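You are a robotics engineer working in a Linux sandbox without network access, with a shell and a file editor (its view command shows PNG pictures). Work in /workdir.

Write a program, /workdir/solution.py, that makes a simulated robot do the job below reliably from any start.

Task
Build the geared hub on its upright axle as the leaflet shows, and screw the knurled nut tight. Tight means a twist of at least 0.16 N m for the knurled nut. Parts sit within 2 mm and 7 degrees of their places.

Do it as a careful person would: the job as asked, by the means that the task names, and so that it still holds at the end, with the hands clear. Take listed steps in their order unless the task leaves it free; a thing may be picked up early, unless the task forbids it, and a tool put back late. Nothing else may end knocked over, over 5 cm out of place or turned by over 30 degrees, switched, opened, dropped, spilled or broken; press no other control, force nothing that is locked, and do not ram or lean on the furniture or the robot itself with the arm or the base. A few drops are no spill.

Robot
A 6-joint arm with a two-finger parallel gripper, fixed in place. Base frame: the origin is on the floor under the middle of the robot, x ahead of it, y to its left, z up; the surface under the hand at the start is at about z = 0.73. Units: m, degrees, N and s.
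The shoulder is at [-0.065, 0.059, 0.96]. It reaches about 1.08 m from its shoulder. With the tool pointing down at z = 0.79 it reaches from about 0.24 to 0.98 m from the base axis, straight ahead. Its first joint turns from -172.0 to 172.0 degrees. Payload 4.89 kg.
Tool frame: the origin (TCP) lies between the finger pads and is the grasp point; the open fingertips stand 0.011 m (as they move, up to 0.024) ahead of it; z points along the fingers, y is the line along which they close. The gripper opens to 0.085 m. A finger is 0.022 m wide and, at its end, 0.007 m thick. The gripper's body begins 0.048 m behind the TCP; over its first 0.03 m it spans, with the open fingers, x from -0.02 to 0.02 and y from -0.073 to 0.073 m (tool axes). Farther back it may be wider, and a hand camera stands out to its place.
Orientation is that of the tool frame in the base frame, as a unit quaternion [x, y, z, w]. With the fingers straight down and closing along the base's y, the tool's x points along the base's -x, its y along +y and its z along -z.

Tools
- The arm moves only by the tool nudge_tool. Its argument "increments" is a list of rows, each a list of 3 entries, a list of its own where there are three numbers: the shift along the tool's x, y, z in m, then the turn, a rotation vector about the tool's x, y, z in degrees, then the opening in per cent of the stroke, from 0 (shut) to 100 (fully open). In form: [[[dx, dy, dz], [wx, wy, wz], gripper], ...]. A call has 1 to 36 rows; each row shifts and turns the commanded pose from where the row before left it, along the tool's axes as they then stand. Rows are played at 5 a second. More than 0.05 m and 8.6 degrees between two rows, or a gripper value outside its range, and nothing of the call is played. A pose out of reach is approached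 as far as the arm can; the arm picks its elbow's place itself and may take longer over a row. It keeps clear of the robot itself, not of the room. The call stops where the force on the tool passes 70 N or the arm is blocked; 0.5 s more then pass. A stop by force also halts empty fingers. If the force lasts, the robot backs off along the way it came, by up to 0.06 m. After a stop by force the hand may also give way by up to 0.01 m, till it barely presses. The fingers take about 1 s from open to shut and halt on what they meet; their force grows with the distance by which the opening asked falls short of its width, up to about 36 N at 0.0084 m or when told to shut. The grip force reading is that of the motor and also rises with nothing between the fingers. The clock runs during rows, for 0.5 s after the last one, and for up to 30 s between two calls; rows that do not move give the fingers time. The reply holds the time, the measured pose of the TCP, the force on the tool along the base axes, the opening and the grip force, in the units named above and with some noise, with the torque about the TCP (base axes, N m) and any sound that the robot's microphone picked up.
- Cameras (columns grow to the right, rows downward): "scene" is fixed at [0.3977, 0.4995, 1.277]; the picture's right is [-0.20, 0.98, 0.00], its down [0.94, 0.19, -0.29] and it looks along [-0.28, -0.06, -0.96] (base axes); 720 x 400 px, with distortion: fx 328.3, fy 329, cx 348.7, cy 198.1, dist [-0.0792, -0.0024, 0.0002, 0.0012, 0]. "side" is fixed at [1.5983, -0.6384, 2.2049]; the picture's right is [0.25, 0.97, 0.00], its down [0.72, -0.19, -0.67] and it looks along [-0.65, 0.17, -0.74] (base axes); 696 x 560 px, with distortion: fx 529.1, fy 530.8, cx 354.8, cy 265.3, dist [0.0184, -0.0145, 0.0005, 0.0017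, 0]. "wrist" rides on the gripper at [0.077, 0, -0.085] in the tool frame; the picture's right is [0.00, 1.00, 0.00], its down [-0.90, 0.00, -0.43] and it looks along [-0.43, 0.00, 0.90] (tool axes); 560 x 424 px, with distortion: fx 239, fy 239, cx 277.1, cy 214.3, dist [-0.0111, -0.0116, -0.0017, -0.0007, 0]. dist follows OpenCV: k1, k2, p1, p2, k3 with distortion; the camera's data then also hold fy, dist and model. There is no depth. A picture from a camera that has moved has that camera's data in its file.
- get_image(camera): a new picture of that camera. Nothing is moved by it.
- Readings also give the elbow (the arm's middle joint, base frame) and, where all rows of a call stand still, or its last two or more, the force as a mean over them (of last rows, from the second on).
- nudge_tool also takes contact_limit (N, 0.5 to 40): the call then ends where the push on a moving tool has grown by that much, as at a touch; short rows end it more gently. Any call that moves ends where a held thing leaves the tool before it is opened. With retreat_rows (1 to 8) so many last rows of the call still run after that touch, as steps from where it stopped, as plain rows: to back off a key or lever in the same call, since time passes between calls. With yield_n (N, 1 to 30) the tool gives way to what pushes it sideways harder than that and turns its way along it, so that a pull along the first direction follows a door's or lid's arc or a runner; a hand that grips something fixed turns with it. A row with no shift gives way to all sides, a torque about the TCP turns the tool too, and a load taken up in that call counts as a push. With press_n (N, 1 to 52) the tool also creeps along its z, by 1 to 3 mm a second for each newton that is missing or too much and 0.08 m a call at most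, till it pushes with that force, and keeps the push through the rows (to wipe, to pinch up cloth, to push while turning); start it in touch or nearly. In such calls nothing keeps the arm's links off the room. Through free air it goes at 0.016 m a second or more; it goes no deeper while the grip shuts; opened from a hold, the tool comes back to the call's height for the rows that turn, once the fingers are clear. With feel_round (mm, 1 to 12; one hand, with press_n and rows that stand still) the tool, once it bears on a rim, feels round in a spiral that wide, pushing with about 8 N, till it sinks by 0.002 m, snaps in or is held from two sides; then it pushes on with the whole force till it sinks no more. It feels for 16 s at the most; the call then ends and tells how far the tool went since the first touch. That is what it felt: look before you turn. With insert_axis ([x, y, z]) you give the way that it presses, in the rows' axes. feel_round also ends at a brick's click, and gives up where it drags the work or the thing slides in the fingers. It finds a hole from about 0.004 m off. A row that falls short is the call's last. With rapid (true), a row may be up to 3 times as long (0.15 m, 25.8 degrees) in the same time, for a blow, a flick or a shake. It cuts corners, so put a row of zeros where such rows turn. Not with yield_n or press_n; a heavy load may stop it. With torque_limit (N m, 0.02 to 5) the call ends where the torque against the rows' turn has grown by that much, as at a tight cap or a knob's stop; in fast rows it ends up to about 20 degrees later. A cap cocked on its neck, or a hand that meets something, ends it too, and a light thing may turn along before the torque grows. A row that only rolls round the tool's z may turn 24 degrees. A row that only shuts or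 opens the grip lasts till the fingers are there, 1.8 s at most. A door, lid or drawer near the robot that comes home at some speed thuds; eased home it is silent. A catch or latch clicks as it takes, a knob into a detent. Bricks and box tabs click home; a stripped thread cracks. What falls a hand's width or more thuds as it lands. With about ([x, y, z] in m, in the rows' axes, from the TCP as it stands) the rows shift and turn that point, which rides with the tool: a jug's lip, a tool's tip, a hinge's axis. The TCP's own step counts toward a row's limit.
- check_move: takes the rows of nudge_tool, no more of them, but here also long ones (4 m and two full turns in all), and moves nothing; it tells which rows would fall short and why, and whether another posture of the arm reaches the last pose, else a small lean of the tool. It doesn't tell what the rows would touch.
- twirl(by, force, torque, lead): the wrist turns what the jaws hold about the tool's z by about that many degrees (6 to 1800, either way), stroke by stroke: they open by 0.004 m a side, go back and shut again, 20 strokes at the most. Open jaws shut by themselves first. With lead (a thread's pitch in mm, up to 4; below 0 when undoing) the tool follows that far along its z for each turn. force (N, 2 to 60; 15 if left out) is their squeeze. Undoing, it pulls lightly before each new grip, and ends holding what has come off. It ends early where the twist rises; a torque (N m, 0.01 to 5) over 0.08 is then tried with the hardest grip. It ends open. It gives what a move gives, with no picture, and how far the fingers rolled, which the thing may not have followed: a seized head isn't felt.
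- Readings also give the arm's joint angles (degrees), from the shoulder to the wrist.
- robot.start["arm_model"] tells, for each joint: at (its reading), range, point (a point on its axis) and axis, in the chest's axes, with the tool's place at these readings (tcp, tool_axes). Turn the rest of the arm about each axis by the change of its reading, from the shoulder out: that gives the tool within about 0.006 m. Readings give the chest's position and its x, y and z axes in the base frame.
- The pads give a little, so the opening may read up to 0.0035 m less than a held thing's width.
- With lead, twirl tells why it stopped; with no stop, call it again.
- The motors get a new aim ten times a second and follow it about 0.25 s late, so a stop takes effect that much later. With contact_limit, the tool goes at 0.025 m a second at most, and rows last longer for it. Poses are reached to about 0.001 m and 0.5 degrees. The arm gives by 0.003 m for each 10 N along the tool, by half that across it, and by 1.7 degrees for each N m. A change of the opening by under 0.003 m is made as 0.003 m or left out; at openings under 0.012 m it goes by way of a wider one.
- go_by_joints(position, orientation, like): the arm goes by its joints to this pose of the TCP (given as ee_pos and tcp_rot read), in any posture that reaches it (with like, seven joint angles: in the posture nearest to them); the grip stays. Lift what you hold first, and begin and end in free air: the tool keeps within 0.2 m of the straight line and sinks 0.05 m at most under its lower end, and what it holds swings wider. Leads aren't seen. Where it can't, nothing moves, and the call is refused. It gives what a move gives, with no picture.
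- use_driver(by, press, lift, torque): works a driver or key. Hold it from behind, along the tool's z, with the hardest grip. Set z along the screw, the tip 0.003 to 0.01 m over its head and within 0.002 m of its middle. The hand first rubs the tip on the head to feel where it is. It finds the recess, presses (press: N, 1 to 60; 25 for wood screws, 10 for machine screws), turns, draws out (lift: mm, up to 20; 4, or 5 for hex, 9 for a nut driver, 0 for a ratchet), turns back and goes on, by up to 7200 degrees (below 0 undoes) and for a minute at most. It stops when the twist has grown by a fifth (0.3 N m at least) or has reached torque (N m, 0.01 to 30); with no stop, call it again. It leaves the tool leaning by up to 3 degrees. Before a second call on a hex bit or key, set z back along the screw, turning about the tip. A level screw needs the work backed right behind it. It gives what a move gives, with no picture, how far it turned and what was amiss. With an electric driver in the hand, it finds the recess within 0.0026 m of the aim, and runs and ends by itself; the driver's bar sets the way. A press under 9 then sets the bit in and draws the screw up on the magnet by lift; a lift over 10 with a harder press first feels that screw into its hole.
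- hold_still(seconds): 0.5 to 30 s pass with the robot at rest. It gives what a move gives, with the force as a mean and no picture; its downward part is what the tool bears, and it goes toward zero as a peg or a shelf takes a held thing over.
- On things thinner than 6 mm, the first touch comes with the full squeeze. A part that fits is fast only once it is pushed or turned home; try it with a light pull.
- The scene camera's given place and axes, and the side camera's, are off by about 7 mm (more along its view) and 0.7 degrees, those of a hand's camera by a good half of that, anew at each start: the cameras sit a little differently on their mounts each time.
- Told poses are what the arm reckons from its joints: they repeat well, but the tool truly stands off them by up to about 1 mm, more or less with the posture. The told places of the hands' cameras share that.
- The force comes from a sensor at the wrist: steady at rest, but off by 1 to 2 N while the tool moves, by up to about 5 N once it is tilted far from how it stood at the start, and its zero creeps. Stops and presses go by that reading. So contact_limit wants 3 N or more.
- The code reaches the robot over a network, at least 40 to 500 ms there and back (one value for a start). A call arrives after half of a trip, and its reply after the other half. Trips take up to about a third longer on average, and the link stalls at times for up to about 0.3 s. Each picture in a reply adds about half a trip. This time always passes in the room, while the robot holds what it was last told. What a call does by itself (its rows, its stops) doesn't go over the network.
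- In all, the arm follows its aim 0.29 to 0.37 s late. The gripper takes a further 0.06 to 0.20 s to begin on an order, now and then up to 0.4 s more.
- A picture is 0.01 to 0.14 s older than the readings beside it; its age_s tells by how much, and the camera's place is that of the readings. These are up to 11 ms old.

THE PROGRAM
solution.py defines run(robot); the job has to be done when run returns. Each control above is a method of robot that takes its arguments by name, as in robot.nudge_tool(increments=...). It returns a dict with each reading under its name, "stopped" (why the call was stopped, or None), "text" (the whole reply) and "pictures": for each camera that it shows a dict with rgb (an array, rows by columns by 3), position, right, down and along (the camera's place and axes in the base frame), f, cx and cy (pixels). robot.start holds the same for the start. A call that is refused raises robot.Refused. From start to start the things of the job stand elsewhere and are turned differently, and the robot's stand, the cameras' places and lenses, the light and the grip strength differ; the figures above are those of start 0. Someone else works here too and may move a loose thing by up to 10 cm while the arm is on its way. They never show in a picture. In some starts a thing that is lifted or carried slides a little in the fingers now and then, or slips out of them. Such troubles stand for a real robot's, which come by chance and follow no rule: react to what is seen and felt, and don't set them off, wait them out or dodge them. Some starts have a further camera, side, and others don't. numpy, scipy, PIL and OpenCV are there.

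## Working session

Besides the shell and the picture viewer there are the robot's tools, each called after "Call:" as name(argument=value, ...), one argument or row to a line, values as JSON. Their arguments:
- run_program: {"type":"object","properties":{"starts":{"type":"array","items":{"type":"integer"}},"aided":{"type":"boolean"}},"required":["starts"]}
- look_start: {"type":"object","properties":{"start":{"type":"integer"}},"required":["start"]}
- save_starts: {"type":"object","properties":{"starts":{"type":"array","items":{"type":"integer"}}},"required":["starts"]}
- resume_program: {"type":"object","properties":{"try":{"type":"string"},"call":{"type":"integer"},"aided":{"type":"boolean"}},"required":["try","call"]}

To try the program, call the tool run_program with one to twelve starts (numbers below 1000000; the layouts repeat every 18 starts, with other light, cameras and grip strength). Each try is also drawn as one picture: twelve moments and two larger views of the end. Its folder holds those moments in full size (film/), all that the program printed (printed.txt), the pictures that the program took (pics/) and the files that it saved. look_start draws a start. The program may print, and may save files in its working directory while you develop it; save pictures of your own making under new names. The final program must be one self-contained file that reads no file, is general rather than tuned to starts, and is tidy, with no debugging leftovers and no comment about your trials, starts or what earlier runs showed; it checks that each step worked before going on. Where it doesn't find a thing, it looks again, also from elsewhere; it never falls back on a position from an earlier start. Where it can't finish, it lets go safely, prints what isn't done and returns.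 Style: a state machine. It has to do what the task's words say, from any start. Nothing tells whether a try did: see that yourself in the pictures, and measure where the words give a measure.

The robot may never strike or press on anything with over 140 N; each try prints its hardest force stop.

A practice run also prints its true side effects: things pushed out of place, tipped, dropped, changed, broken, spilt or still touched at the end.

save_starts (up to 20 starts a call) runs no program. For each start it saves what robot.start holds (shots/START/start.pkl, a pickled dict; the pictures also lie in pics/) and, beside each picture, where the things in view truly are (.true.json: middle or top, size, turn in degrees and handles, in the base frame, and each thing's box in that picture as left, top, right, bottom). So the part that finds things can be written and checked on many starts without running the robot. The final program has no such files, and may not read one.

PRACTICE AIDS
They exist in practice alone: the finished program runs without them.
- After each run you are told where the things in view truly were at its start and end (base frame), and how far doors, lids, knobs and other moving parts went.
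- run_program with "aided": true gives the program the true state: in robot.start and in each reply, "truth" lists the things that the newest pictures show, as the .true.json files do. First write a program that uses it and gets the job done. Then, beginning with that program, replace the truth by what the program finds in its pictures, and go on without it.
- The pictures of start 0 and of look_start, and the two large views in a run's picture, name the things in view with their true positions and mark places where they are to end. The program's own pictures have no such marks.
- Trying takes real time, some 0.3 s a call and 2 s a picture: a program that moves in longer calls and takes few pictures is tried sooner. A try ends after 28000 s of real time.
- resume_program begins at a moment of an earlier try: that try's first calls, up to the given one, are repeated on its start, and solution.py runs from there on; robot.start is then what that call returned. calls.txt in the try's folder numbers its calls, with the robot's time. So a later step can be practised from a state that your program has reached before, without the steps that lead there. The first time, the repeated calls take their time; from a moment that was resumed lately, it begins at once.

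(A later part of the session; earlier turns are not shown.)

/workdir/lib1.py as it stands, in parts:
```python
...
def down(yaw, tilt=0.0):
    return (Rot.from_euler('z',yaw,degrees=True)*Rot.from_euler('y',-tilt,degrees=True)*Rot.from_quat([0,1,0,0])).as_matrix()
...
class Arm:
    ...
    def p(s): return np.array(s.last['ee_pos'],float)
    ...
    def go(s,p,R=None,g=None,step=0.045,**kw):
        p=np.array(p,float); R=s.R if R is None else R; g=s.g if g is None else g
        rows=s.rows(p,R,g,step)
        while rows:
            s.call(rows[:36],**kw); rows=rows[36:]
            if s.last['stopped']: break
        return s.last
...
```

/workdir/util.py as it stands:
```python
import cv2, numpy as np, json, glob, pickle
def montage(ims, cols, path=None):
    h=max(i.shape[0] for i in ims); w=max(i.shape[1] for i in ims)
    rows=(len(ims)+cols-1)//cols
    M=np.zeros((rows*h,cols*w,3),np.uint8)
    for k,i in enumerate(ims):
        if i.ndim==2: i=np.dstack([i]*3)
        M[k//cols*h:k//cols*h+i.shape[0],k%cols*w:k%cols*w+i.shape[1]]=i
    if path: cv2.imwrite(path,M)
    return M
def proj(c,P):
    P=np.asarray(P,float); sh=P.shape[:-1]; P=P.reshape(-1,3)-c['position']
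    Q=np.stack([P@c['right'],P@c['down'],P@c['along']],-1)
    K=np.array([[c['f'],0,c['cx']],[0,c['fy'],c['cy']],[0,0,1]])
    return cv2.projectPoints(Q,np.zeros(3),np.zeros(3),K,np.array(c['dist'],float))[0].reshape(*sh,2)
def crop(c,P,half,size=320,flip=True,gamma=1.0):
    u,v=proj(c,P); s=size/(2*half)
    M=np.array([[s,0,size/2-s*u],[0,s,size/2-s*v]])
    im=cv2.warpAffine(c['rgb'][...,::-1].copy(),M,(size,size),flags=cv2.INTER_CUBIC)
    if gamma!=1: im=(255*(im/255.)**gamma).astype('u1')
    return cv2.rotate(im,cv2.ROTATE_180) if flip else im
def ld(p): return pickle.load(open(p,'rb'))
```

```bash
cd /workdir; grep -v -e centre -e ' grip ' runs/014_start7/printed.txt | sed 's/M \[[^]]*\]//' | cut -c1-330 | tail -n +20
```

```text
   truth [([0.24, 0.659, 0.813], 37.0, 0)]
262 planet gear touch [  0.1  -0.7 788.8] F [-0.2, 0.3, 0.9]  w 15.2 35.5 stopped in row 7: TOUCH
263   push [  0.   -0.7 788.7] F [-0.71, -0.7, 4.38]  w 15.2 35.6 
   truth [([0.24, 0.66, 0.794], 37.0, 0)]
   truth [([0.255, 0.645, 0.794], -17.0, 0), ([0.371, 0.774, 0.747], 17.0, 0), ([0.24, 0.66, 0.794], 37.0, 0)]
   truth [([0.371, 0.774, 0.747], 17.0, 0), ([0.24, 0.66, 0.794], 37.0, 0), ([0.27, 0.66, 0.813], 22.0, 0)]
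283 planet gear touch [ -0.   -0.2 788.7] F [-0.4, 0.5, 0.6]  w 15.2 35.9 stopped in row 7: TOUCH
284   push [  0.1  -0.2 788.7] F [-0.57, -0.2, 4.39]  w 15.2 35.9 
   truth [([0.371, 0.774, 0.747], 17.0, 0), ([0.24, 0.66, 0.794], 37.0, 0), ([0.271, 0.66, 0.794], 22.0, 0)]
   truth [([0.255, 0.645, 0.794], -17.0, 0), ([0.371, 0.774, 0.747], 17.0, 0), ([0.24, 0.66, 0.794], 37.0, 0), ([0.271, 0.66, 0.794], 22.0, 0)]
   truth [([0.256, 0.659, 0.863], 0.0, 0)]
304 cage plate touch [  1.6  -0.4 804.6] F [0.0, 0.2, -0.2]  w 44.5 35.1 stopped in row 16: TOUCH
305   push [  2.   -0.3 804.1] F [-0.39, 0.44, 1.78]  w 44.5 35.8 
306   push [  1.5  -0.1 802.8] F [-0.37, 0.28, 4.63]  w 44.5 35.2 
307   push [  1.1   0.  801.6] F [-0.32, 0.66, 5.41]  w 44.5 35.5 
308   push [  1.4  -0.1 801.5] F [-0.69, 1.5, 8.76]  w 44.5 35.5 
309   push [  1.9   0.8 800.9] F [-0.05, 1.47, 12.29]  w 44.5 35.2 
310   push [  1.8   1.2 800.5] F [0.09, 1.84, 15.86]  w 44.5 35.7 
   truth [([0.257, 0.661, 0.805], 0.0, 16)]
   truth [([0.256, 0.66, 0.802], -1.0, 0)]
   truth [([0.255, 0.66, 0.872], -151.0, 0)]
330 gear ring touch [  0.2   0.5 789.6] F [-0.4, 0.0, -0.5]  w 54.7 35.3 
331   push [  0.2   0.6 787.9] F [-0.2, -0.04, -0.68]  w 54.7 34.6 
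332   push [  0.3   0.6 785.8] F [-0.46, -0.24, -0.68]  w 54.7 34.6 
333   push [  0.4   0.7 783.4] F [-0.38, -0.36, -0.88]  w 54.7 35.5 
334   push [  0.4   0.5 782.1] F [-0.34, -0.49, -1.01]  w 54.7 35.1 
335   push [  0.6   0.6 779.6] F [-0.18, -0.7, -0.34]  w 54.7 35.2 
336   push [  0.4   0.7 779.2] F [-0.43, -0.89, 2.62]  w 54.7 34.9 
337   push [  0.4   0.7 779.2] F [-0.86, -1.87, 7.21]  w 54.7 35.6 
338   push [  0.5   0.7 779.1] F [-0.98, -2.7, 11.28]  w 54.7 36.0 
339   push [  0.4   0.7 779.1] F [0.37, -2.67, 15.42]  w 54.7 35.1 
   truth [([0.256, 0.661, 0.791], -151.0, 0)]
   truth [([0.256, 0.661, 0.791], -151.0, 0)]
   truth [([0.255, 0.66, 0.863], 0.0, 0)]
359 cross clutch touch [  0.1   0.3 806. ] F [-0.4, -0.4, 0.8]  w 33.8 35.6 stopped in row 16: TOUCH
360   push [  0.1   0.3 806. ] F [-0.88, -1.36, 4.58]  w 33.8 35.3 
361   push [  0.2   0.4 806. ] F [-1.32, -2.44, 8.85]  w 33.8 35.5 
362   push [  0.1   0.3 805.9] F [0.37, -2.15, 12.65]  w 33.8 35.9 
363   push [  0.2   0.4 805.9] F [-2.07, -4.43, 17.27]  w 33.8 34.9 
   truth [([0.255, 0.661, 0.809], 0.0, 0)]
   truth [([0.255, 0.66, 0.809], 0.0, 0)]
   truth [([0.256, 0.66, 0.887], 146.0, 1)]
383 hub shell touch [  0.6   0.2 789.8] F [-0.4, -0.2, -0.4]  w 33.8 35.5 
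384   push [  0.7   0.3 787.8] F [-0.33, -0.01, -0.69]  w 33.8 35.5 
385   push [  0.7   0.3 785.6] F [-0.14, -0.27, -1.02]  w 33.8 36.1 
386   push [  0.7   0.2 783.2] F [-0.3, -0.33, -1.02]  w 33.8 35.6 
387   push [  0.8   0.4 781.7] F [-0.2, -0.44, -0.98]  w 33.8 35.3 
388   push [  0.9   0.3 779.5] F [-0.15, -0.43, -0.96]  w 33.8 36.3 
389   push [  0.4   0.2 778. ] F [-1.01, -0.56, 0.86]  w 33.8 35.5 
390   push [  0.4   0.  775.4] F [-0.96, -0.2, -0.84]  w 33.8 35.5 
391   push [  0.3   0.1 773.4] F [-0.6, -0.04, -0.85]  w 33.8 35.8 
392   push [  0.2   0.2 772.1] F [-0.48, -0.01, 0.05]  w 33.8 35.9 
393   push [  0.1   0.2 771.9] F [-0.77, -0.65, 4.6]  w 33.8 36.5 
394   push [  0.2   0.3 771.8] F [-0.84, -1.64, 9.18]  w 33.8 35.9 
395   push [  0.3   0.6 771.7] F [-1.4, -2.48, 13.2]  w 33.8 35.7 
   truth [([0.256, 0.661, 0.799], 146.0, 0)]
   truth [([0.256, 0.661, 0.799], 146.0, 0)]
   truth [([0.432, 0.646, 0.746], -59.0, 0)]
420 blue bearing touch [ -0.5   0.4 852.8] F [-0.1, -0.1, 1.1]  w 0.0 29.1 stopped in row 4: TOUCH
421   push [ -0.5   0.4 852.8] F [-0.53, -1.2, 4.77]  w 0.0 28.7 
422   push [ -0.5   0.4 852.8] F [-0.94, -2.22, 9.02]  w 0.0 29.3 
423   push [ -0.5   0.4 852.8] F [-1.33, -3.13, 13.0]  w 0.0 25.6 
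424   push [ -0.5   0.4 852.8] F [-1.87, -4.05, 17.11]  w 0.0 26.2 
425   push [ -0.5   0.4 852.8] F [-2.35, -4.96, 21.39]  w 0.0 26.2 
426   push [ -0.5   0.4 852.7] F [-2.85, -5.84, 25.28]  w 0.0 25.6 
   truth [([0.432, 0.646, 0.746], -59.0, 0)]
   truth [([0.432, 0.646, 0.746], -59.0, 0)]
   truth [([0.256, 0.66, 0.863], 0.0, 0)]
446 dust cover touch [  0.7   0.2 826.7] F [-0.9, 0.0, 0.7]  w 36.1 36.1 stopped in row 11: TOUCH
447   push [  0.8   0.2 826.7] F [-1.33, -0.99, 4.47]  w 36.1 36.0 
448   push [  0.8   0.3 826.7] F [-1.75, -1.88, 8.73]  w 36.1 35.4 
449   push [  0.8   0.4 826.7] F [-2.26, -2.92, 12.96]  w 36.1 35.6 
450   push [  0.8   0.4 826.7] F [-2.79, -4.15, 17.09]  w 36.1 36.0 
451   push [  0.7   0.4 826.7] F [-3.3, -5.2, 21.26]  w 36.1 35.8 
452   push [  0.7   0.5 826.4] F [-3.8, -6.1, 24.9]  w 36.1 36.2 
   truth [([0.256, 0.661, 0.83], 0.0, 0)]
   truth [([0.256, 0.66, 0.83], 0.0, 0)]
   truth [([0.255, 0.659, 0.865], -69.0, 0)]
477 axle sleeve touch [  0.3   0.5 855.7] F [-0.4, 1.1, -0.4]  w 16.7 36.2 stopped in row 4: TOUCH
478   push [ -0.2   0.5 855.5] F [0.27, 1.57, 2.75]  w 16.7 35.6 
479   push [  0.1   1.1 852.2] F [-0.14, 3.26, 2.26]  w 16.7 36.2 
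480   push [  0.1   1.1 850.7] F [1.15, 3.37, 1.39]  w 16.7 35.4 
481   push [  0.    1.1 848.6] F [1.17, 4.01, 1.45]  w 16.7 35.9 
482   push [  0.    1.1 846.2] F [1.14, 3.64, 1.56]  w 16.7 35.5 
483   push [ -0.1   1.2 843.8] F [1.29, 3.25, 1.7]  w 16.7 36.2 
484   push [ -0.1   1.  842.3] F [1.37, 3.22, 1.62]  w 16.7 35.4 
485   push [  0.    0.9 841.2] F [0.68, 2.71, 3.67]  w 16.7 36.2 
486   push [  0.2   1.  837.9] F [0.97, 3.38, 2.55]  w 16.7 35.9 
487   push [  0.1   1.  836.2] F [0.49, 3.63, 2.14]  w 16.7 35.7 
488   push [  0.    0.8 834.6] F [0.67, 3.35, 1.82]  w 16.7 35.4 
489   push [  0.1   0.9 832.8] F [0.61, 3.58, 2.58]  w 16.7 35.6 
   truth [([0.255, 0.66, 0.837], -69.0, 0)]
   truth [([0.256, 0.66, 0.837], -69.0, 0)]
   truth [([0.255, 0.66, 0.865], -6.0, 0)]
514 knurled nut touch [  0.4  -0.1 850.2] F [-0.8, -0.6, 0.7]  w 25.5 35.6 stopped in row 5: TOUCH
515   push [  0.4  -0.1 850.2] F [-0.41, -4.24, 4.86]  w 25.5 36.4 
   truth [([0.255, 0.66, 0.855], -7.0, 0)]
517 twirl [  0.5   0.3 873.9] F [-0.78, -0.79, 0.09]  w 38.8 0.0 fingers rolled: 1080.0 strokes: 7
   truth [([0.255, 0.66, 0.852], -8.0, 0)]
518 twirl [  1.    0.2 871.1] F [-1.28, -0.23, 0.43]  w 38.4 0.0 fingers rolled: 900.0 strokes: 6
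   truth [([0.255, 0.66, 0.85], 170.0, 0)]
519 twirl [  0.8   0.3 870.5] F [-0.42, -0.59, -0.25]  w 38.4 0.0 fingers rolled: 126.0 strokes: 3 stopped: the twist at the wrist rose to the torque asked for
   truth [([0.255, 0.66, 0.849], -6.0, 0)]
```

```bash
cd /workdir; ls; ls runs; python3 - <<'E'
from util import *
ims=[]
for n,z,h in (('cage_plate_over',.863,70),('gear_ring_over',.875,80),('cross_clutch_over',.863,70),('hub_shell_over',.895,90),('dust_cover_over',.863,70),('axle_sleeve_over',.865,50),('knurled_nut_over',.865,60),('pin0_over',.80,50),('cage_plate_done',.80,50),('gear_ring_done',.80,50),('cross_clutch_done',.80,50),('hub_shell_done',.81,60),('dust_cover_done',.82,60),('axle_sleeve_done',.83,60),('tw2',.84,70)):
    c=ld(f'runs/014_start7/{n}.pkl'); ims.append(crop(c,[.255+(.0155 if 'pin' in n else 0),.66,z],h,300,gamma=.7))
montage(ims,5,'t.png')
E
```

```text
cal0.py
cal7.npy
leaf.png
leafA.png
leafB.png
lib0.py
lib1.py
m0.png
m1.png
m2.png
pA.png
pB.png
pC.png
pics
runs
shots
solution.py
start0
t.png
util.py
vis0.py
w0.png
w1.png
002_start8
003_start0
004_start0
005_start0
007_start7
008_start7
009_start7
010_start7
011_start7
012_start7
013_start7
014_start7
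```

View /workdir/t.png

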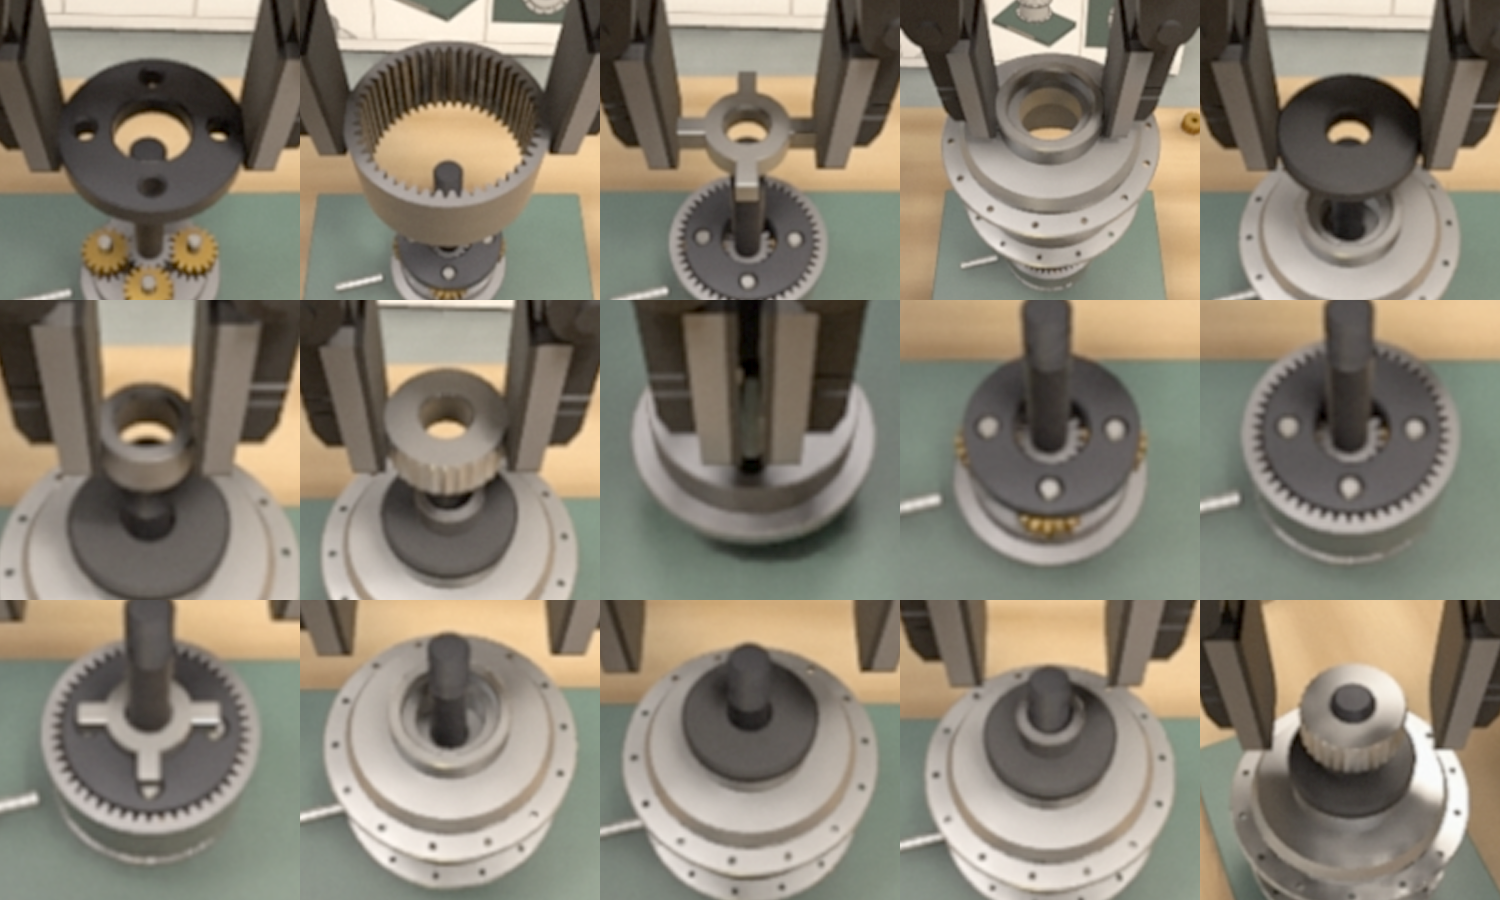

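```bash
cd /workdir
cat lib1.py > solution.py; cat >> solution.py <<'E'
def run(robot):
    a=Arm(robot)
    def goto(p,yaw,tilt):
        R=a.R; y0=np.degrees(np.arctan2(R[1,1],R[0,1]))-90; y0=(y0+120)%360-120
        if abs(yaw-y0)>150: a.go((a.p+p)/2,down((yaw+y0)/2,tilt))
        a.go(p,down(yaw,tilt),100.)
    T={}
    def snap(n):
        a.snap(n)
        for t in a.truth: T[(t['name'],tuple(t['centre']))]=t
    for t in robot.start['truth']: T[(t['name'],tuple(t['centre']))]=t
    az=np.degrees(np.arctan2(a.p[1],a.p[0]))
    for k,d in enumerate((0,35)):
        z=az+d if az<60 else az-d
        goto(np.array([.5*np.cos(np.radians(z)),.5*np.sin(np.radians(z)),1.07]),z,0); snap('first%d'%k)
    t=[t for t in T.values() if t['name']=='cage plate'][0]
    by=t['yaw']; B=Rot.from_euler('z',by,degrees=True).as_matrix(); O=np.array([*t['centre'][:2],0])-B@[-.13,-.025,0]
    W=lambda x,y,z: O+B@[x,y,z]
    goto(W(0,0,.95),by+90,0); snap('cal0')
    goto(W(0,-.01,.845),by+90,25); snap('cal1')
    goto(W(0,0,.89),by+90,-25); snap('cal2')
    goto(W(0,0,.89),by+0,0); snap('cal3')
    for k,x in enumerate((.05,-.08,-.21,-.32)):
        goto(W(x+.034,-.02,.90),by,-25); snap('sur%d'%k)
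    goto(W(0,0,.89),by+180,0); snap('cal4')
    for k,x in enumerate((-.05,.08,.21,.32)):
        goto(W(x-.034,-.02,.90),by+180,-25); snap('sur%d'%(k+4))
    goto(a.p,by+90,0)
    items=[t for t in T.values() if t['name'] in('planet cage','planet gear','gear ring','hub shell','blue bearing','axle sleeve','knurled nut')]
    items+=[dict(name='planet pin',centre=list(W(.175,-.125,.754)),tilt=0)]
    items+=[t for t in T.values() if t['name']==('red bearing','cage plate','cross clutch','dust cover')[int(az*7)%4]]
    items.sort(key=lambda t:-(B.T@t['centre'])[0])
    for k,t in enumerate(items):
        c=np.array(t['centre']); l=B.T@(c-O); yaw=by+(150 if l[0]<-.36 else 90)
        goto(np.array([c[0],c[1],.895]),yaw,0); snap('hi%02d'%k)
        if t['tilt'] not in(0,180) and l[1]<0:
            goto(np.array([c[0],c[1],.84]),yaw+(50 if l[0]<0 else -50),0); snap('ex%02d'%k)
        goto(np.array([c[0],c[1],.845 if 'shell' in t['name'] else .815]),yaw,0); snap('lo%02d'%k)
        a.go([c[0],c[1],.895])
    pickle.dump(dict(items=items,truth=list(T.values()),O=O,yaw=by),open('items.pkl','wb'))
E
```

```text
(no output)
```

Call:
run_program(
  starts=[0,2,8,9],
  aided=true,
)

```text
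start 0: the program ran to its end; ended at 108 s after 96 calls; force stops 0; side effects: none; picture: runs/015_start0/film.png
truly, at the start (base frame, m): red bearing middle [0.075, 0.495, 0.753], turned 0.0 degrees; planet cage middle [-0.029, 0.43, 0.747], turned -112.0 degrees; planet gear middle [0.181, 0.487, 0.747], turned -161.0 degrees; planet gear middle [0.234, 0.454, 0.747], turned -157.0 degrees; planet gear middle [0.481, 0.426, 0.738], turned -26.0 degrees; planet gear middle [0.515, 0.722, 0.747], turned -18.0 degrees; cage plate middle [0.075, 0.585, 0.753], turned 0.0 degrees; gear ring middle [-0.063, 0.744, 0.754], turned 24.0 degrees; cross clutch middle [0.075, 0.68, 0.753], turned 0.0 degrees; hub shell middle [-0.139, 0.551, 0.769], turned -153.0 degrees; blue bearing middle [0.526, 0.465, 0.746], turned -57.0 degrees; dust cover middle [0.405, 0.64, 0.753], turned 0.0 degrees; axle sleeve middle [0.518, 0.506, 0.746], turned -89.0 degrees; knurled nut middle [0.398, 0.576, 0.747], turned 168.0 degrees; hub axle middle [0.205, 0.61, 0.799], turned 0.0 degrees; hub gear parts board middle [0.205, 0.59, 0.741], turned 0.0 degrees
truly, at the end (base frame, m): red bearing middle [0.075, 0.495, 0.753], turned 0.0 degrees; planet cage middle [-0.029, 0.43, 0.747], turned -112.0 degrees; planet gear middle [0.181, 0.487, 0.747], turned -161.0 degrees; planet gear middle [0.234, 0.454, 0.747], turned -157.0 degrees; planet gear middle [0.481, 0.426, 0.738], turned -26.0 degrees; planet gear middle [0.515, 0.722, 0.747], turned -18.0 degrees; cage plate middle [0.075, 0.585, 0.753], turned 0.0 degrees; gear ring middle [-0.063, 0.744, 0.754], turned 24.0 degrees; cross clutch middle [0.075, 0.68, 0.753], turned 0.0 degrees; hub shell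 middle [-0.139, 0.551, 0.769], turned -153.0 degrees; blue bearing middle [0.526, 0.465, 0.746], turned -57.0 degrees; dust cover middle [0.405, 0.64, 0.753], turned 0.0 degrees; axle sleeve middle [0.518, 0.506, 0.746], turned -89.0 degrees; knurled nut middle [0.398, 0.576, 0.747], turned 168.0 degrees; blue nipple driver middle [-0.29, 0.608, 0.796], turned 0.0 degrees; rim plug middle [-0.276, 0.503, 0.752], turned 0.0 degrees

start 2: the program ran to its end; ended at 102 s after 94 calls; force stops 0; side effects: none; picture: runs/015_start2/film.png
truly, at the start (base frame, m): red bearing middle [0.075, 0.595, 0.753], turned 0.0 degrees; planet cage middle [0.15, 0.588, 0.749], turned 126.0 degrees; planet gear middle [0.394, 0.637, 0.747], turned 50.0 degrees; planet gear middle [0.44, 0.616, 0.747], turned -14.0 degrees; planet gear middle [0.319, 0.733, 0.747], turned 99.0 degrees; planet gear middle [0.575, 0.612, 0.747], turned 129.0 degrees; cage plate middle [0.075, 0.685, 0.753], turned 0.0 degrees; gear ring middle [-0.009, 0.655, 0.754], turned -84.0 degrees; cross clutch middle [0.075, 0.78, 0.753], turned 0.0 degrees; hub shell middle [-0.071, 0.779, 0.769], turned -4.0 degrees; blue bearing middle [0.483, 0.557, 0.746], turned -90.0 degrees; dust cover middle [0.405, 0.74, 0.753], turned 0.0 degrees; axle sleeve middle [0.537, 0.667, 0.746], turned -58.0 degrees; knurled nut middle [0.531, 0.529, 0.742], turned 42.0 degrees; hub axle middle [0.205, 0.71, 0.799], turned 0.0 degrees
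truly, at the end (base frame, m): red bearing middle [0.075, 0.595, 0.753], turned 0.0 degrees; planet cage middle [0.15, 0.588, 0.749], turned 126.0 degrees; planet gear middle [0.44, 0.616, 0.747], turned -14.0 degrees; planet gear middle [0.575, 0.612, 0.747], turned 129.0 degrees; cage plate middle [0.075, 0.685, 0.753], turned 0.0 degrees; gear ring middle [-0.009, 0.655, 0.754], turned -84.0 degrees; cross clutch middle [0.075, 0.78, 0.753], turned 0.0 degrees; hub shell middle [-0.071, 0.779, 0.769], turned -4.0 degrees; blue bearing middle [0.483, 0.557, 0.746], turned -90.0 degrees; dust cover middle [0.405, 0.74, 0.753], turned 0.0 degrees; knurled nut middle [0.531, 0.529, 0.742], turned 42.0 degrees; blue nipple driver middle [-0.29, 0.708, 0.796], turned 0.0 degrees; driver holder middle [-0.29, 0.71, 0.753], turned 0.0 degrees; hub gear leaflet middle [0.159, 0.99, 0.863], turned 3.0 degrees; hub axle middle [0.205, 0.71, 0.799], turned 0.0 degrees; hub gear parts board middle [0.205, 0.69, 0.741], turned 0.0 degrees

start 8: the program ran to its end; ended at 112 s after 94 calls; force stops 0; side effects: none; picture: runs/015_start8/film.png
truly, at the start (base frame, m): red bearing middle [0.025, 0.645, 0.753], turned 0.0 degrees; planet cage middle [-0.218, 0.694, 0.749], turned 108.0 degrees; planet gear middle [0.279, 0.593, 0.747], turned 123.0 degrees; planet gear middle [0.316, 0.569, 0.738], turned 178.0 degrees; planet gear middle [0.277, 0.787, 0.747], turned 73.0 degrees; planet gear middle [0.463, 0.662, 0.747], turned -92.0 degrees; cage plate middle [0.025, 0.735, 0.753], turned 0.0 degrees; gear ring middle [-0.084, 0.679, 0.754], turned -142.0 degrees; cross clutch middle [0.025, 0.83, 0.753], turned 0.0 degrees; hub shell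 middle [-0.097, 0.84, 0.769], turned 124.0 degrees; blue bearing middle [0.126, 0.856, 0.746], turned -76.0 degrees; dust cover middle [0.355, 0.79, 0.753], turned 0.0 degrees; axle sleeve middle [0.501, 0.838, 0.746], turned 129.0 degrees; knurled nut middle [0.286, 0.673, 0.747], turned -89.0 degrees; hub gear parts board middle [0.155, 0.74, 0.741], turned 0.0 degrees; hub axle middle [0.155, 0.76, 0.799], turned 0.0 degrees
truly, at the end (base frame, m): red bearing middle [0.025, 0.645, 0.753], turned 0.0 degrees; planet cage middle [-0.218, 0.694, 0.749], turned 108.0 degrees; planet gear middle [0.279, 0.593, 0.747], turned 123.0 degrees; planet gear middle [0.316, 0.569, 0.738], turned 178.0 degrees; planet gear middle [0.277, 0.787, 0.747], turned 73.0 degrees; planet gear middle [0.463, 0.662, 0.747], turned -92.0 degrees; cage plate middle [0.025, 0.735, 0.753], turned 0.0 degrees; gear ring middle [-0.084, 0.679, 0.754], turned -142.0 degrees; cross clutch middle [0.025, 0.83, 0.753], turned 0.0 degrees; hub shell middle [-0.097, 0.84, 0.769], turned 124.0 degrees; blue bearing middle [0.126, 0.856, 0.746], turned -76.0 degrees; dust cover middle [0.355, 0.79, 0.753], turned 0.0 degrees; axle sleeve middle [0.501, 0.838, 0.746], turned 129.0 degrees; knurled nut middle [0.286, 0.673, 0.747], turned -89.0 degrees; blue nipple driver middle [-0.34, 0.758, 0.796], turned 0.0 degrees; rim plug middle [-0.326, 0.653, 0.752], turned 0.0 degrees

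start 9: the program ran to its end; ended at 102 s after 96 calls; force stops 0; side effects: none; picture: runs/015_start9/film.png
truly, at the start (base frame, m): red bearing middle [0.438, 0.474, 0.753], turned -45.0 degrees; planet cage middle [0.363, 0.498, 0.749], turned -140.0 degrees; planet gear middle [0.721, 0.539, 0.747], turned -153.0 degrees; planet gear middle [0.769, 0.445, 0.747], turned -152.0 degrees; planet gear middle [0.478, 0.338, 0.738], turned 135.0 degrees; planet gear middle [0.786, 0.13, 0.747], turned 91.0 degrees; cage plate middle [0.502, 0.537, 0.753], turned -45.0 degrees; gear ring middle [0.404, 0.407, 0.75], turned -73.0 degrees; cross clutch middle [0.569, 0.605, 0.753], turned -45.0 degrees; hub shell middle [0.399, 0.762, 0.769], turned -135.0 degrees; blue bearing middle [0.838, 0.38, 0.746], turned 6.0 degrees; dust cover middle [0.774, 0.343, 0.753], turned -45.0 degrees; axle sleeve middle [0.809, 0.157, 0.746], turned -115.0 degrees; knurled nut middle [0.672, 0.273, 0.747], turned -50.0 degrees; hub axle middle [0.612, 0.463, 0.799], turned -45.0 degrees; hub gear parts board middle [0.598, 0.449, 0.741], turned -45.0 degrees
truly, at the end (base frame, m): red bearing middle [0.438, 0.474, 0.753], turned -45.0 degrees; planet cage middle [0.363, 0.498, 0.749], turned -140.0 degrees; planet gear middle [0.721, 0.539, 0.747], turned -153.0 degrees; planet gear middle [0.769, 0.445, 0.747], turned -152.0 degrees; planet gear middle [0.786, 0.13, 0.747], turned 91.0 degrees; cage plate middle [0.502, 0.537, 0.753], turned -45.0 degrees; gear ring middle [0.404, 0.407, 0.75], turned -73.0 degrees; cross clutch middle [0.569, 0.605, 0.753], turned -45.0 degrees; hub shell middle [0.399, 0.762, 0.769], turned -135.0 degrees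; blue bearing middle [0.838, 0.38, 0.746], turned 6.0 degrees; dust cover middle [0.774, 0.343, 0.753], turned -45.0 degrees; axle sleeve middle [0.809, 0.157, 0.746], turned -115.0 degrees; knurled nut middle [0.672, 0.273, 0.747], turned -50.0 degrees; blue nipple driver middle [0.26, 0.812, 0.796], turned -45.0 degrees; driver holder middle [0.262, 0.813, 0.753], turned -45.0 degrees; rim plug middle [0.196, 0.728, 0.752], turned -45.0 degrees
```

```bash
cd /workdir; ls -l --time-style=full-iso runs/*/printed.txt runs/*/solution.py | cut -c41- | tail -8
```

```text
1 03:49:31.760566286 +0000 runs/015_start0/printed.txt
1 03:49:31.067280321 +0000 runs/015_start0/solution.py
1 03:49:34.035899414 +0000 runs/015_start2/printed.txt
1 03:49:33.616727784 +0000 runs/015_start2/solution.py
1 03:49:31.850164539 +0000 runs/015_start8/printed.txt
1 03:49:31.097254372 +0000 runs/015_start8/solution.py
1 03:49:34.688607261 +0000 runs/015_start9/printed.txt
1 03:49:34.272006353 +0000 runs/015_start9/solution.py
```

```bash
cd /workdir && ls && cat solution.py
```

```text
cal0.py
cal7.npy
leaf.png
leafA.png
leafB.png
lib0.py
lib1.py
m0.png
m1.png
m2.png
pA.png
pB.png
pC.png
pics
runs
shots
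solution.py
start0
t.png
util.py
vis0.py
w0.png
w1.png
import numpy as np, cv2, pickle
from scipy.spatial.transform import Rotation as Rot
np.set_printoptions(precision=1,suppress=True,linewidth=200)
UP=np.array([0,0,1.])
def down(yaw, tilt=0.0):
    return (Rot.from_euler('z',yaw,degrees=True)*Rot.from_euler('y',-tilt,degrees=True)*Rot.from_quat([0,1,0,0])).as_matrix()
def tip(w): return float(np.interp(w,[0,.0148,.0258,.0388,.0513,.068,.085],[.0241,.0241,.0237,.0226,.0206,.0169,.0107]))
def pct(w): return float(np.clip(w/0.00085,0,100))
class Arm:
    def __init__(s, robot):
        s.r=robot; s.last=robot.start; s.g=pct(s.last['gripper_width']) if s.last['gripper_force']<5 else 0.; s.n=0
    @property
    def p(s): return np.array(s.last['ee_pos'],float)
    @property
    def R(s): return Rot.from_quat(s.last['tcp_rot']).as_matrix()
    def rows(s,p,R,g,step=0.045,astep=8.0):
        p0,R0=s.p,s.R
        rv=Rot.from_matrix(R0.T@R).as_rotvec()
        n=int(max(1,np.ceil(np.linalg.norm(p-p0)/step),np.ceil(np.degrees(np.linalg.norm(rv))/astep)))
        out=[];Rc=R0
        for k in range(n):
            out.append([list(map(float,Rc.T@(p-p0)/n)),list(map(float,np.degrees(rv)/n)),float(g)])
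            Rc=Rc@Rot.from_rotvec(rv/n).as_matrix()
        return out
    def call(s,rows,**kw):
        s.last=s.r.nudge_tool(increments=rows,**kw); s.g=rows[-1][2]; s.n+=1; return s.last
    def go(s,p,R=None,g=None,step=0.045,**kw):
        p=np.array(p,float); R=s.R if R is None else R; g=s.g if g is None else g
        rows=s.rows(p,R,g,step)
        while rows:
            s.call(rows[:36],**kw); rows=rows[36:]
            if s.last['stopped']: break
        return s.last
    def by(s,d,step=0.045,still=0,**kw):
        d=np.array(d,float); n=int(max(1,np.ceil(np.linalg.norm(d)/step-1e-9)))
        return s.call([[list(map(float,s.R.T@d/n)),[0,0,0],s.g]]*n+[[[0,0,0],[0,0,0],s.g]]*still,**kw)
    def turn(s,deg,about=None,step=8,**kw):
        n=int(np.ceil(abs(deg)/step)); w=s.R.T@UP*deg/n
        if about is not None: kw['about']=list(map(float,about))
        return s.call([[[0,0,0],list(map(float,w)),s.g]]*n,**kw)
    def fine(s,p,R):
        s.go(p+UP*.006,R); s.go(p+UP*.004,R); s.go(p+UP*.002,R); s.go(p,R)
    def grip(s,g): return s.call([[[0,0,0],[0,0,0],float(g)]]*2)
    def show(s,tag='',ref=(0,0,0)):
        l=s.last; x=l['text'].split('\n'); extra=[t for t in x if not any(t.startswith(k) for k in('clock','ee_pos','tcp_rot','force','mean force','moment','gripper_','joint','elbow','chest'))]
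        print(s.n,tag,(s.p-ref)*1e3,'F',l.get('mean force',l['force']),'M',l['moment'],'w %.1f'%(l['gripper_width']*1e3),l['gripper_force'],' '.join(extra).replace('the force on the tool changed by as much as was asked; the commanded pose now lies on the row\'s line, as far along as the tool got','TOUCH'))
    def snap(s,name,cam='wrist'):
        r=s.r.get_image(camera=cam); pic=r['pictures'][cam]; s.n+=1
        pic=dict(pic); pic['ee_pos']=s.last['ee_pos']; pic['tcp_rot']=s.last['tcp_rot']; pic['truth']=r.get('truth'); pic['w']=s.last['gripper_width']
        pickle.dump(pic,open(name+'.pkl','wb')); s.truth=r.get('truth'); return pic
    def tr(s,name):
        print('   truth',[(t['centre'],t['yaw'],t['tilt']) for t in (s.truth or []) if t['name']==name])
    def travel(s,p,R,g=None,z=0.93):
        s.go([s.p[0],s.p[1],max(z,s.p[2])]); s.go([p[0],p[1],z],R,g); s.go(p,R)
    def pick(s,c,dia,yaw,tilt,off,centre=True):
        """c: part point; off: where that point lies in the tool frame"""
        c=np.array(c,float)
        if centre:
            R=down(yaw-90); p=c-R@[0,0,tip(dia)-0.002]
            s.travel(p+UP*.04,R,pct(dia+.012)); s.go(p,R,step=.01); s.grip(0); s.show('centre',p); c[:2]+=(R[:,1]*((s.p-p)@R[:,1]))[:2]; s.grip(pct(dia+.012)); s.by(UP*.04)
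        R=down(yaw,tilt); p=c-R@off
        if centre: s.go(p+UP*.04,R)
        else: s.travel(p+UP*.04,R,pct(dia+.012))
        s.fine(p,R); s.grip(0); s.show('grip',p)
        o=s.R.T@(c-s.p); o[1]=0; ax=s.R.T@UP
        s.by(UP*.03,step=.01); return o,ax
AX=np.array([0.255,0.66,0])
def run(robot):
    a=Arm(robot)
    def goto(p,yaw,tilt):
        R=a.R; y0=np.degrees(np.arctan2(R[1,1],R[0,1]))-90; y0=(y0+120)%360-120
        if abs(yaw-y0)>150: a.go((a.p+p)/2,down((yaw+y0)/2,tilt))
        a.go(p,down(yaw,tilt),100.)
    T={}
    def snap(n):
        a.snap(n)
        for t in a.truth: T[(t['name'],tuple(t['centre']))]=t
    for t in robot.start['truth']: T[(t['name'],tuple(t['centre']))]=t
    az=np.degrees(np.arctan2(a.p[1],a.p[0]))
    for k,d in enumerate((0,35)):
        z=az+d if az<60 else az-d
        goto(np.array([.5*np.cos(np.radians(z)),.5*np.sin(np.radians(z)),1.07]),z,0); snap('first%d'%k)
    t=[t for t in T.values() if t['name']=='cage plate'][0]
    by=t['yaw']; B=Rot.from_euler('z',by,degrees=True).as_matrix(); O=np.array([*t['centre'][:2],0])-B@[-.13,-.025,0]
    W=lambda x,y,z: O+B@[x,y,z]
    goto(W(0,0,.95),by+90,0); snap('cal0')
    goto(W(0,-.01,.845),by+90,25); snap('cal1')
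    goto(W(0,0,.89),by+90,-25); snap('cal2')
    goto(W(0,0,.89),by+0,0); snap('cal3')
    for k,x in enumerate((.05,-.08,-.21,-.32)):
        goto(W(x+.034,-.02,.90),by,-25); snap('sur%d'%k)
    goto(W(0,0,.89),by+180,0); snap('cal4')
    for k,x in enumerate((-.05,.08,.21,.32)):
        goto(W(x-.034,-.02,.90),by+180,-25); snap('sur%d'%(k+4))
    goto(a.p,by+90,0)
    items=[t for t in T.values() if t['name'] in('planet cage','planet gear','gear ring','hub shell','blue bearing','axle sleeve','knurled nut')]
    items+=[dict(name='planet pin',centre=list(W(.175,-.125,.754)),tilt=0)]
    items+=[t for t in T.values() if t['name']==('red bearing','cage plate','cross clutch','dust cover')[int(az*7)%4]]
    items.sort(key=lambda t:-(B.T@t['centre'])[0])
    for k,t in enumerate(items):
        c=np.array(t['centre']); l=B.T@(c-O); yaw=by+(150 if l[0]<-.36 else 90)
        goto(np.array([c[0],c[1],.895]),yaw,0); snap('hi%02d'%k)
        if t['tilt'] not in(0,180) and l[1]<0:
            goto(np.array([c[0],c[1],.84]),yaw+(50 if l[0]<0 else -50),0); snap('ex%02d'%k)
        goto(np.array([c[0],c[1],.845 if 'shell' in t['name'] else .815]),yaw,0); snap('lo%02d'%k)
        a.go([c[0],c[1],.895])
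    pickle.dump(dict(items=items,truth=list(T.values()),O=O,yaw=by),open('items.pkl','wb'))
```

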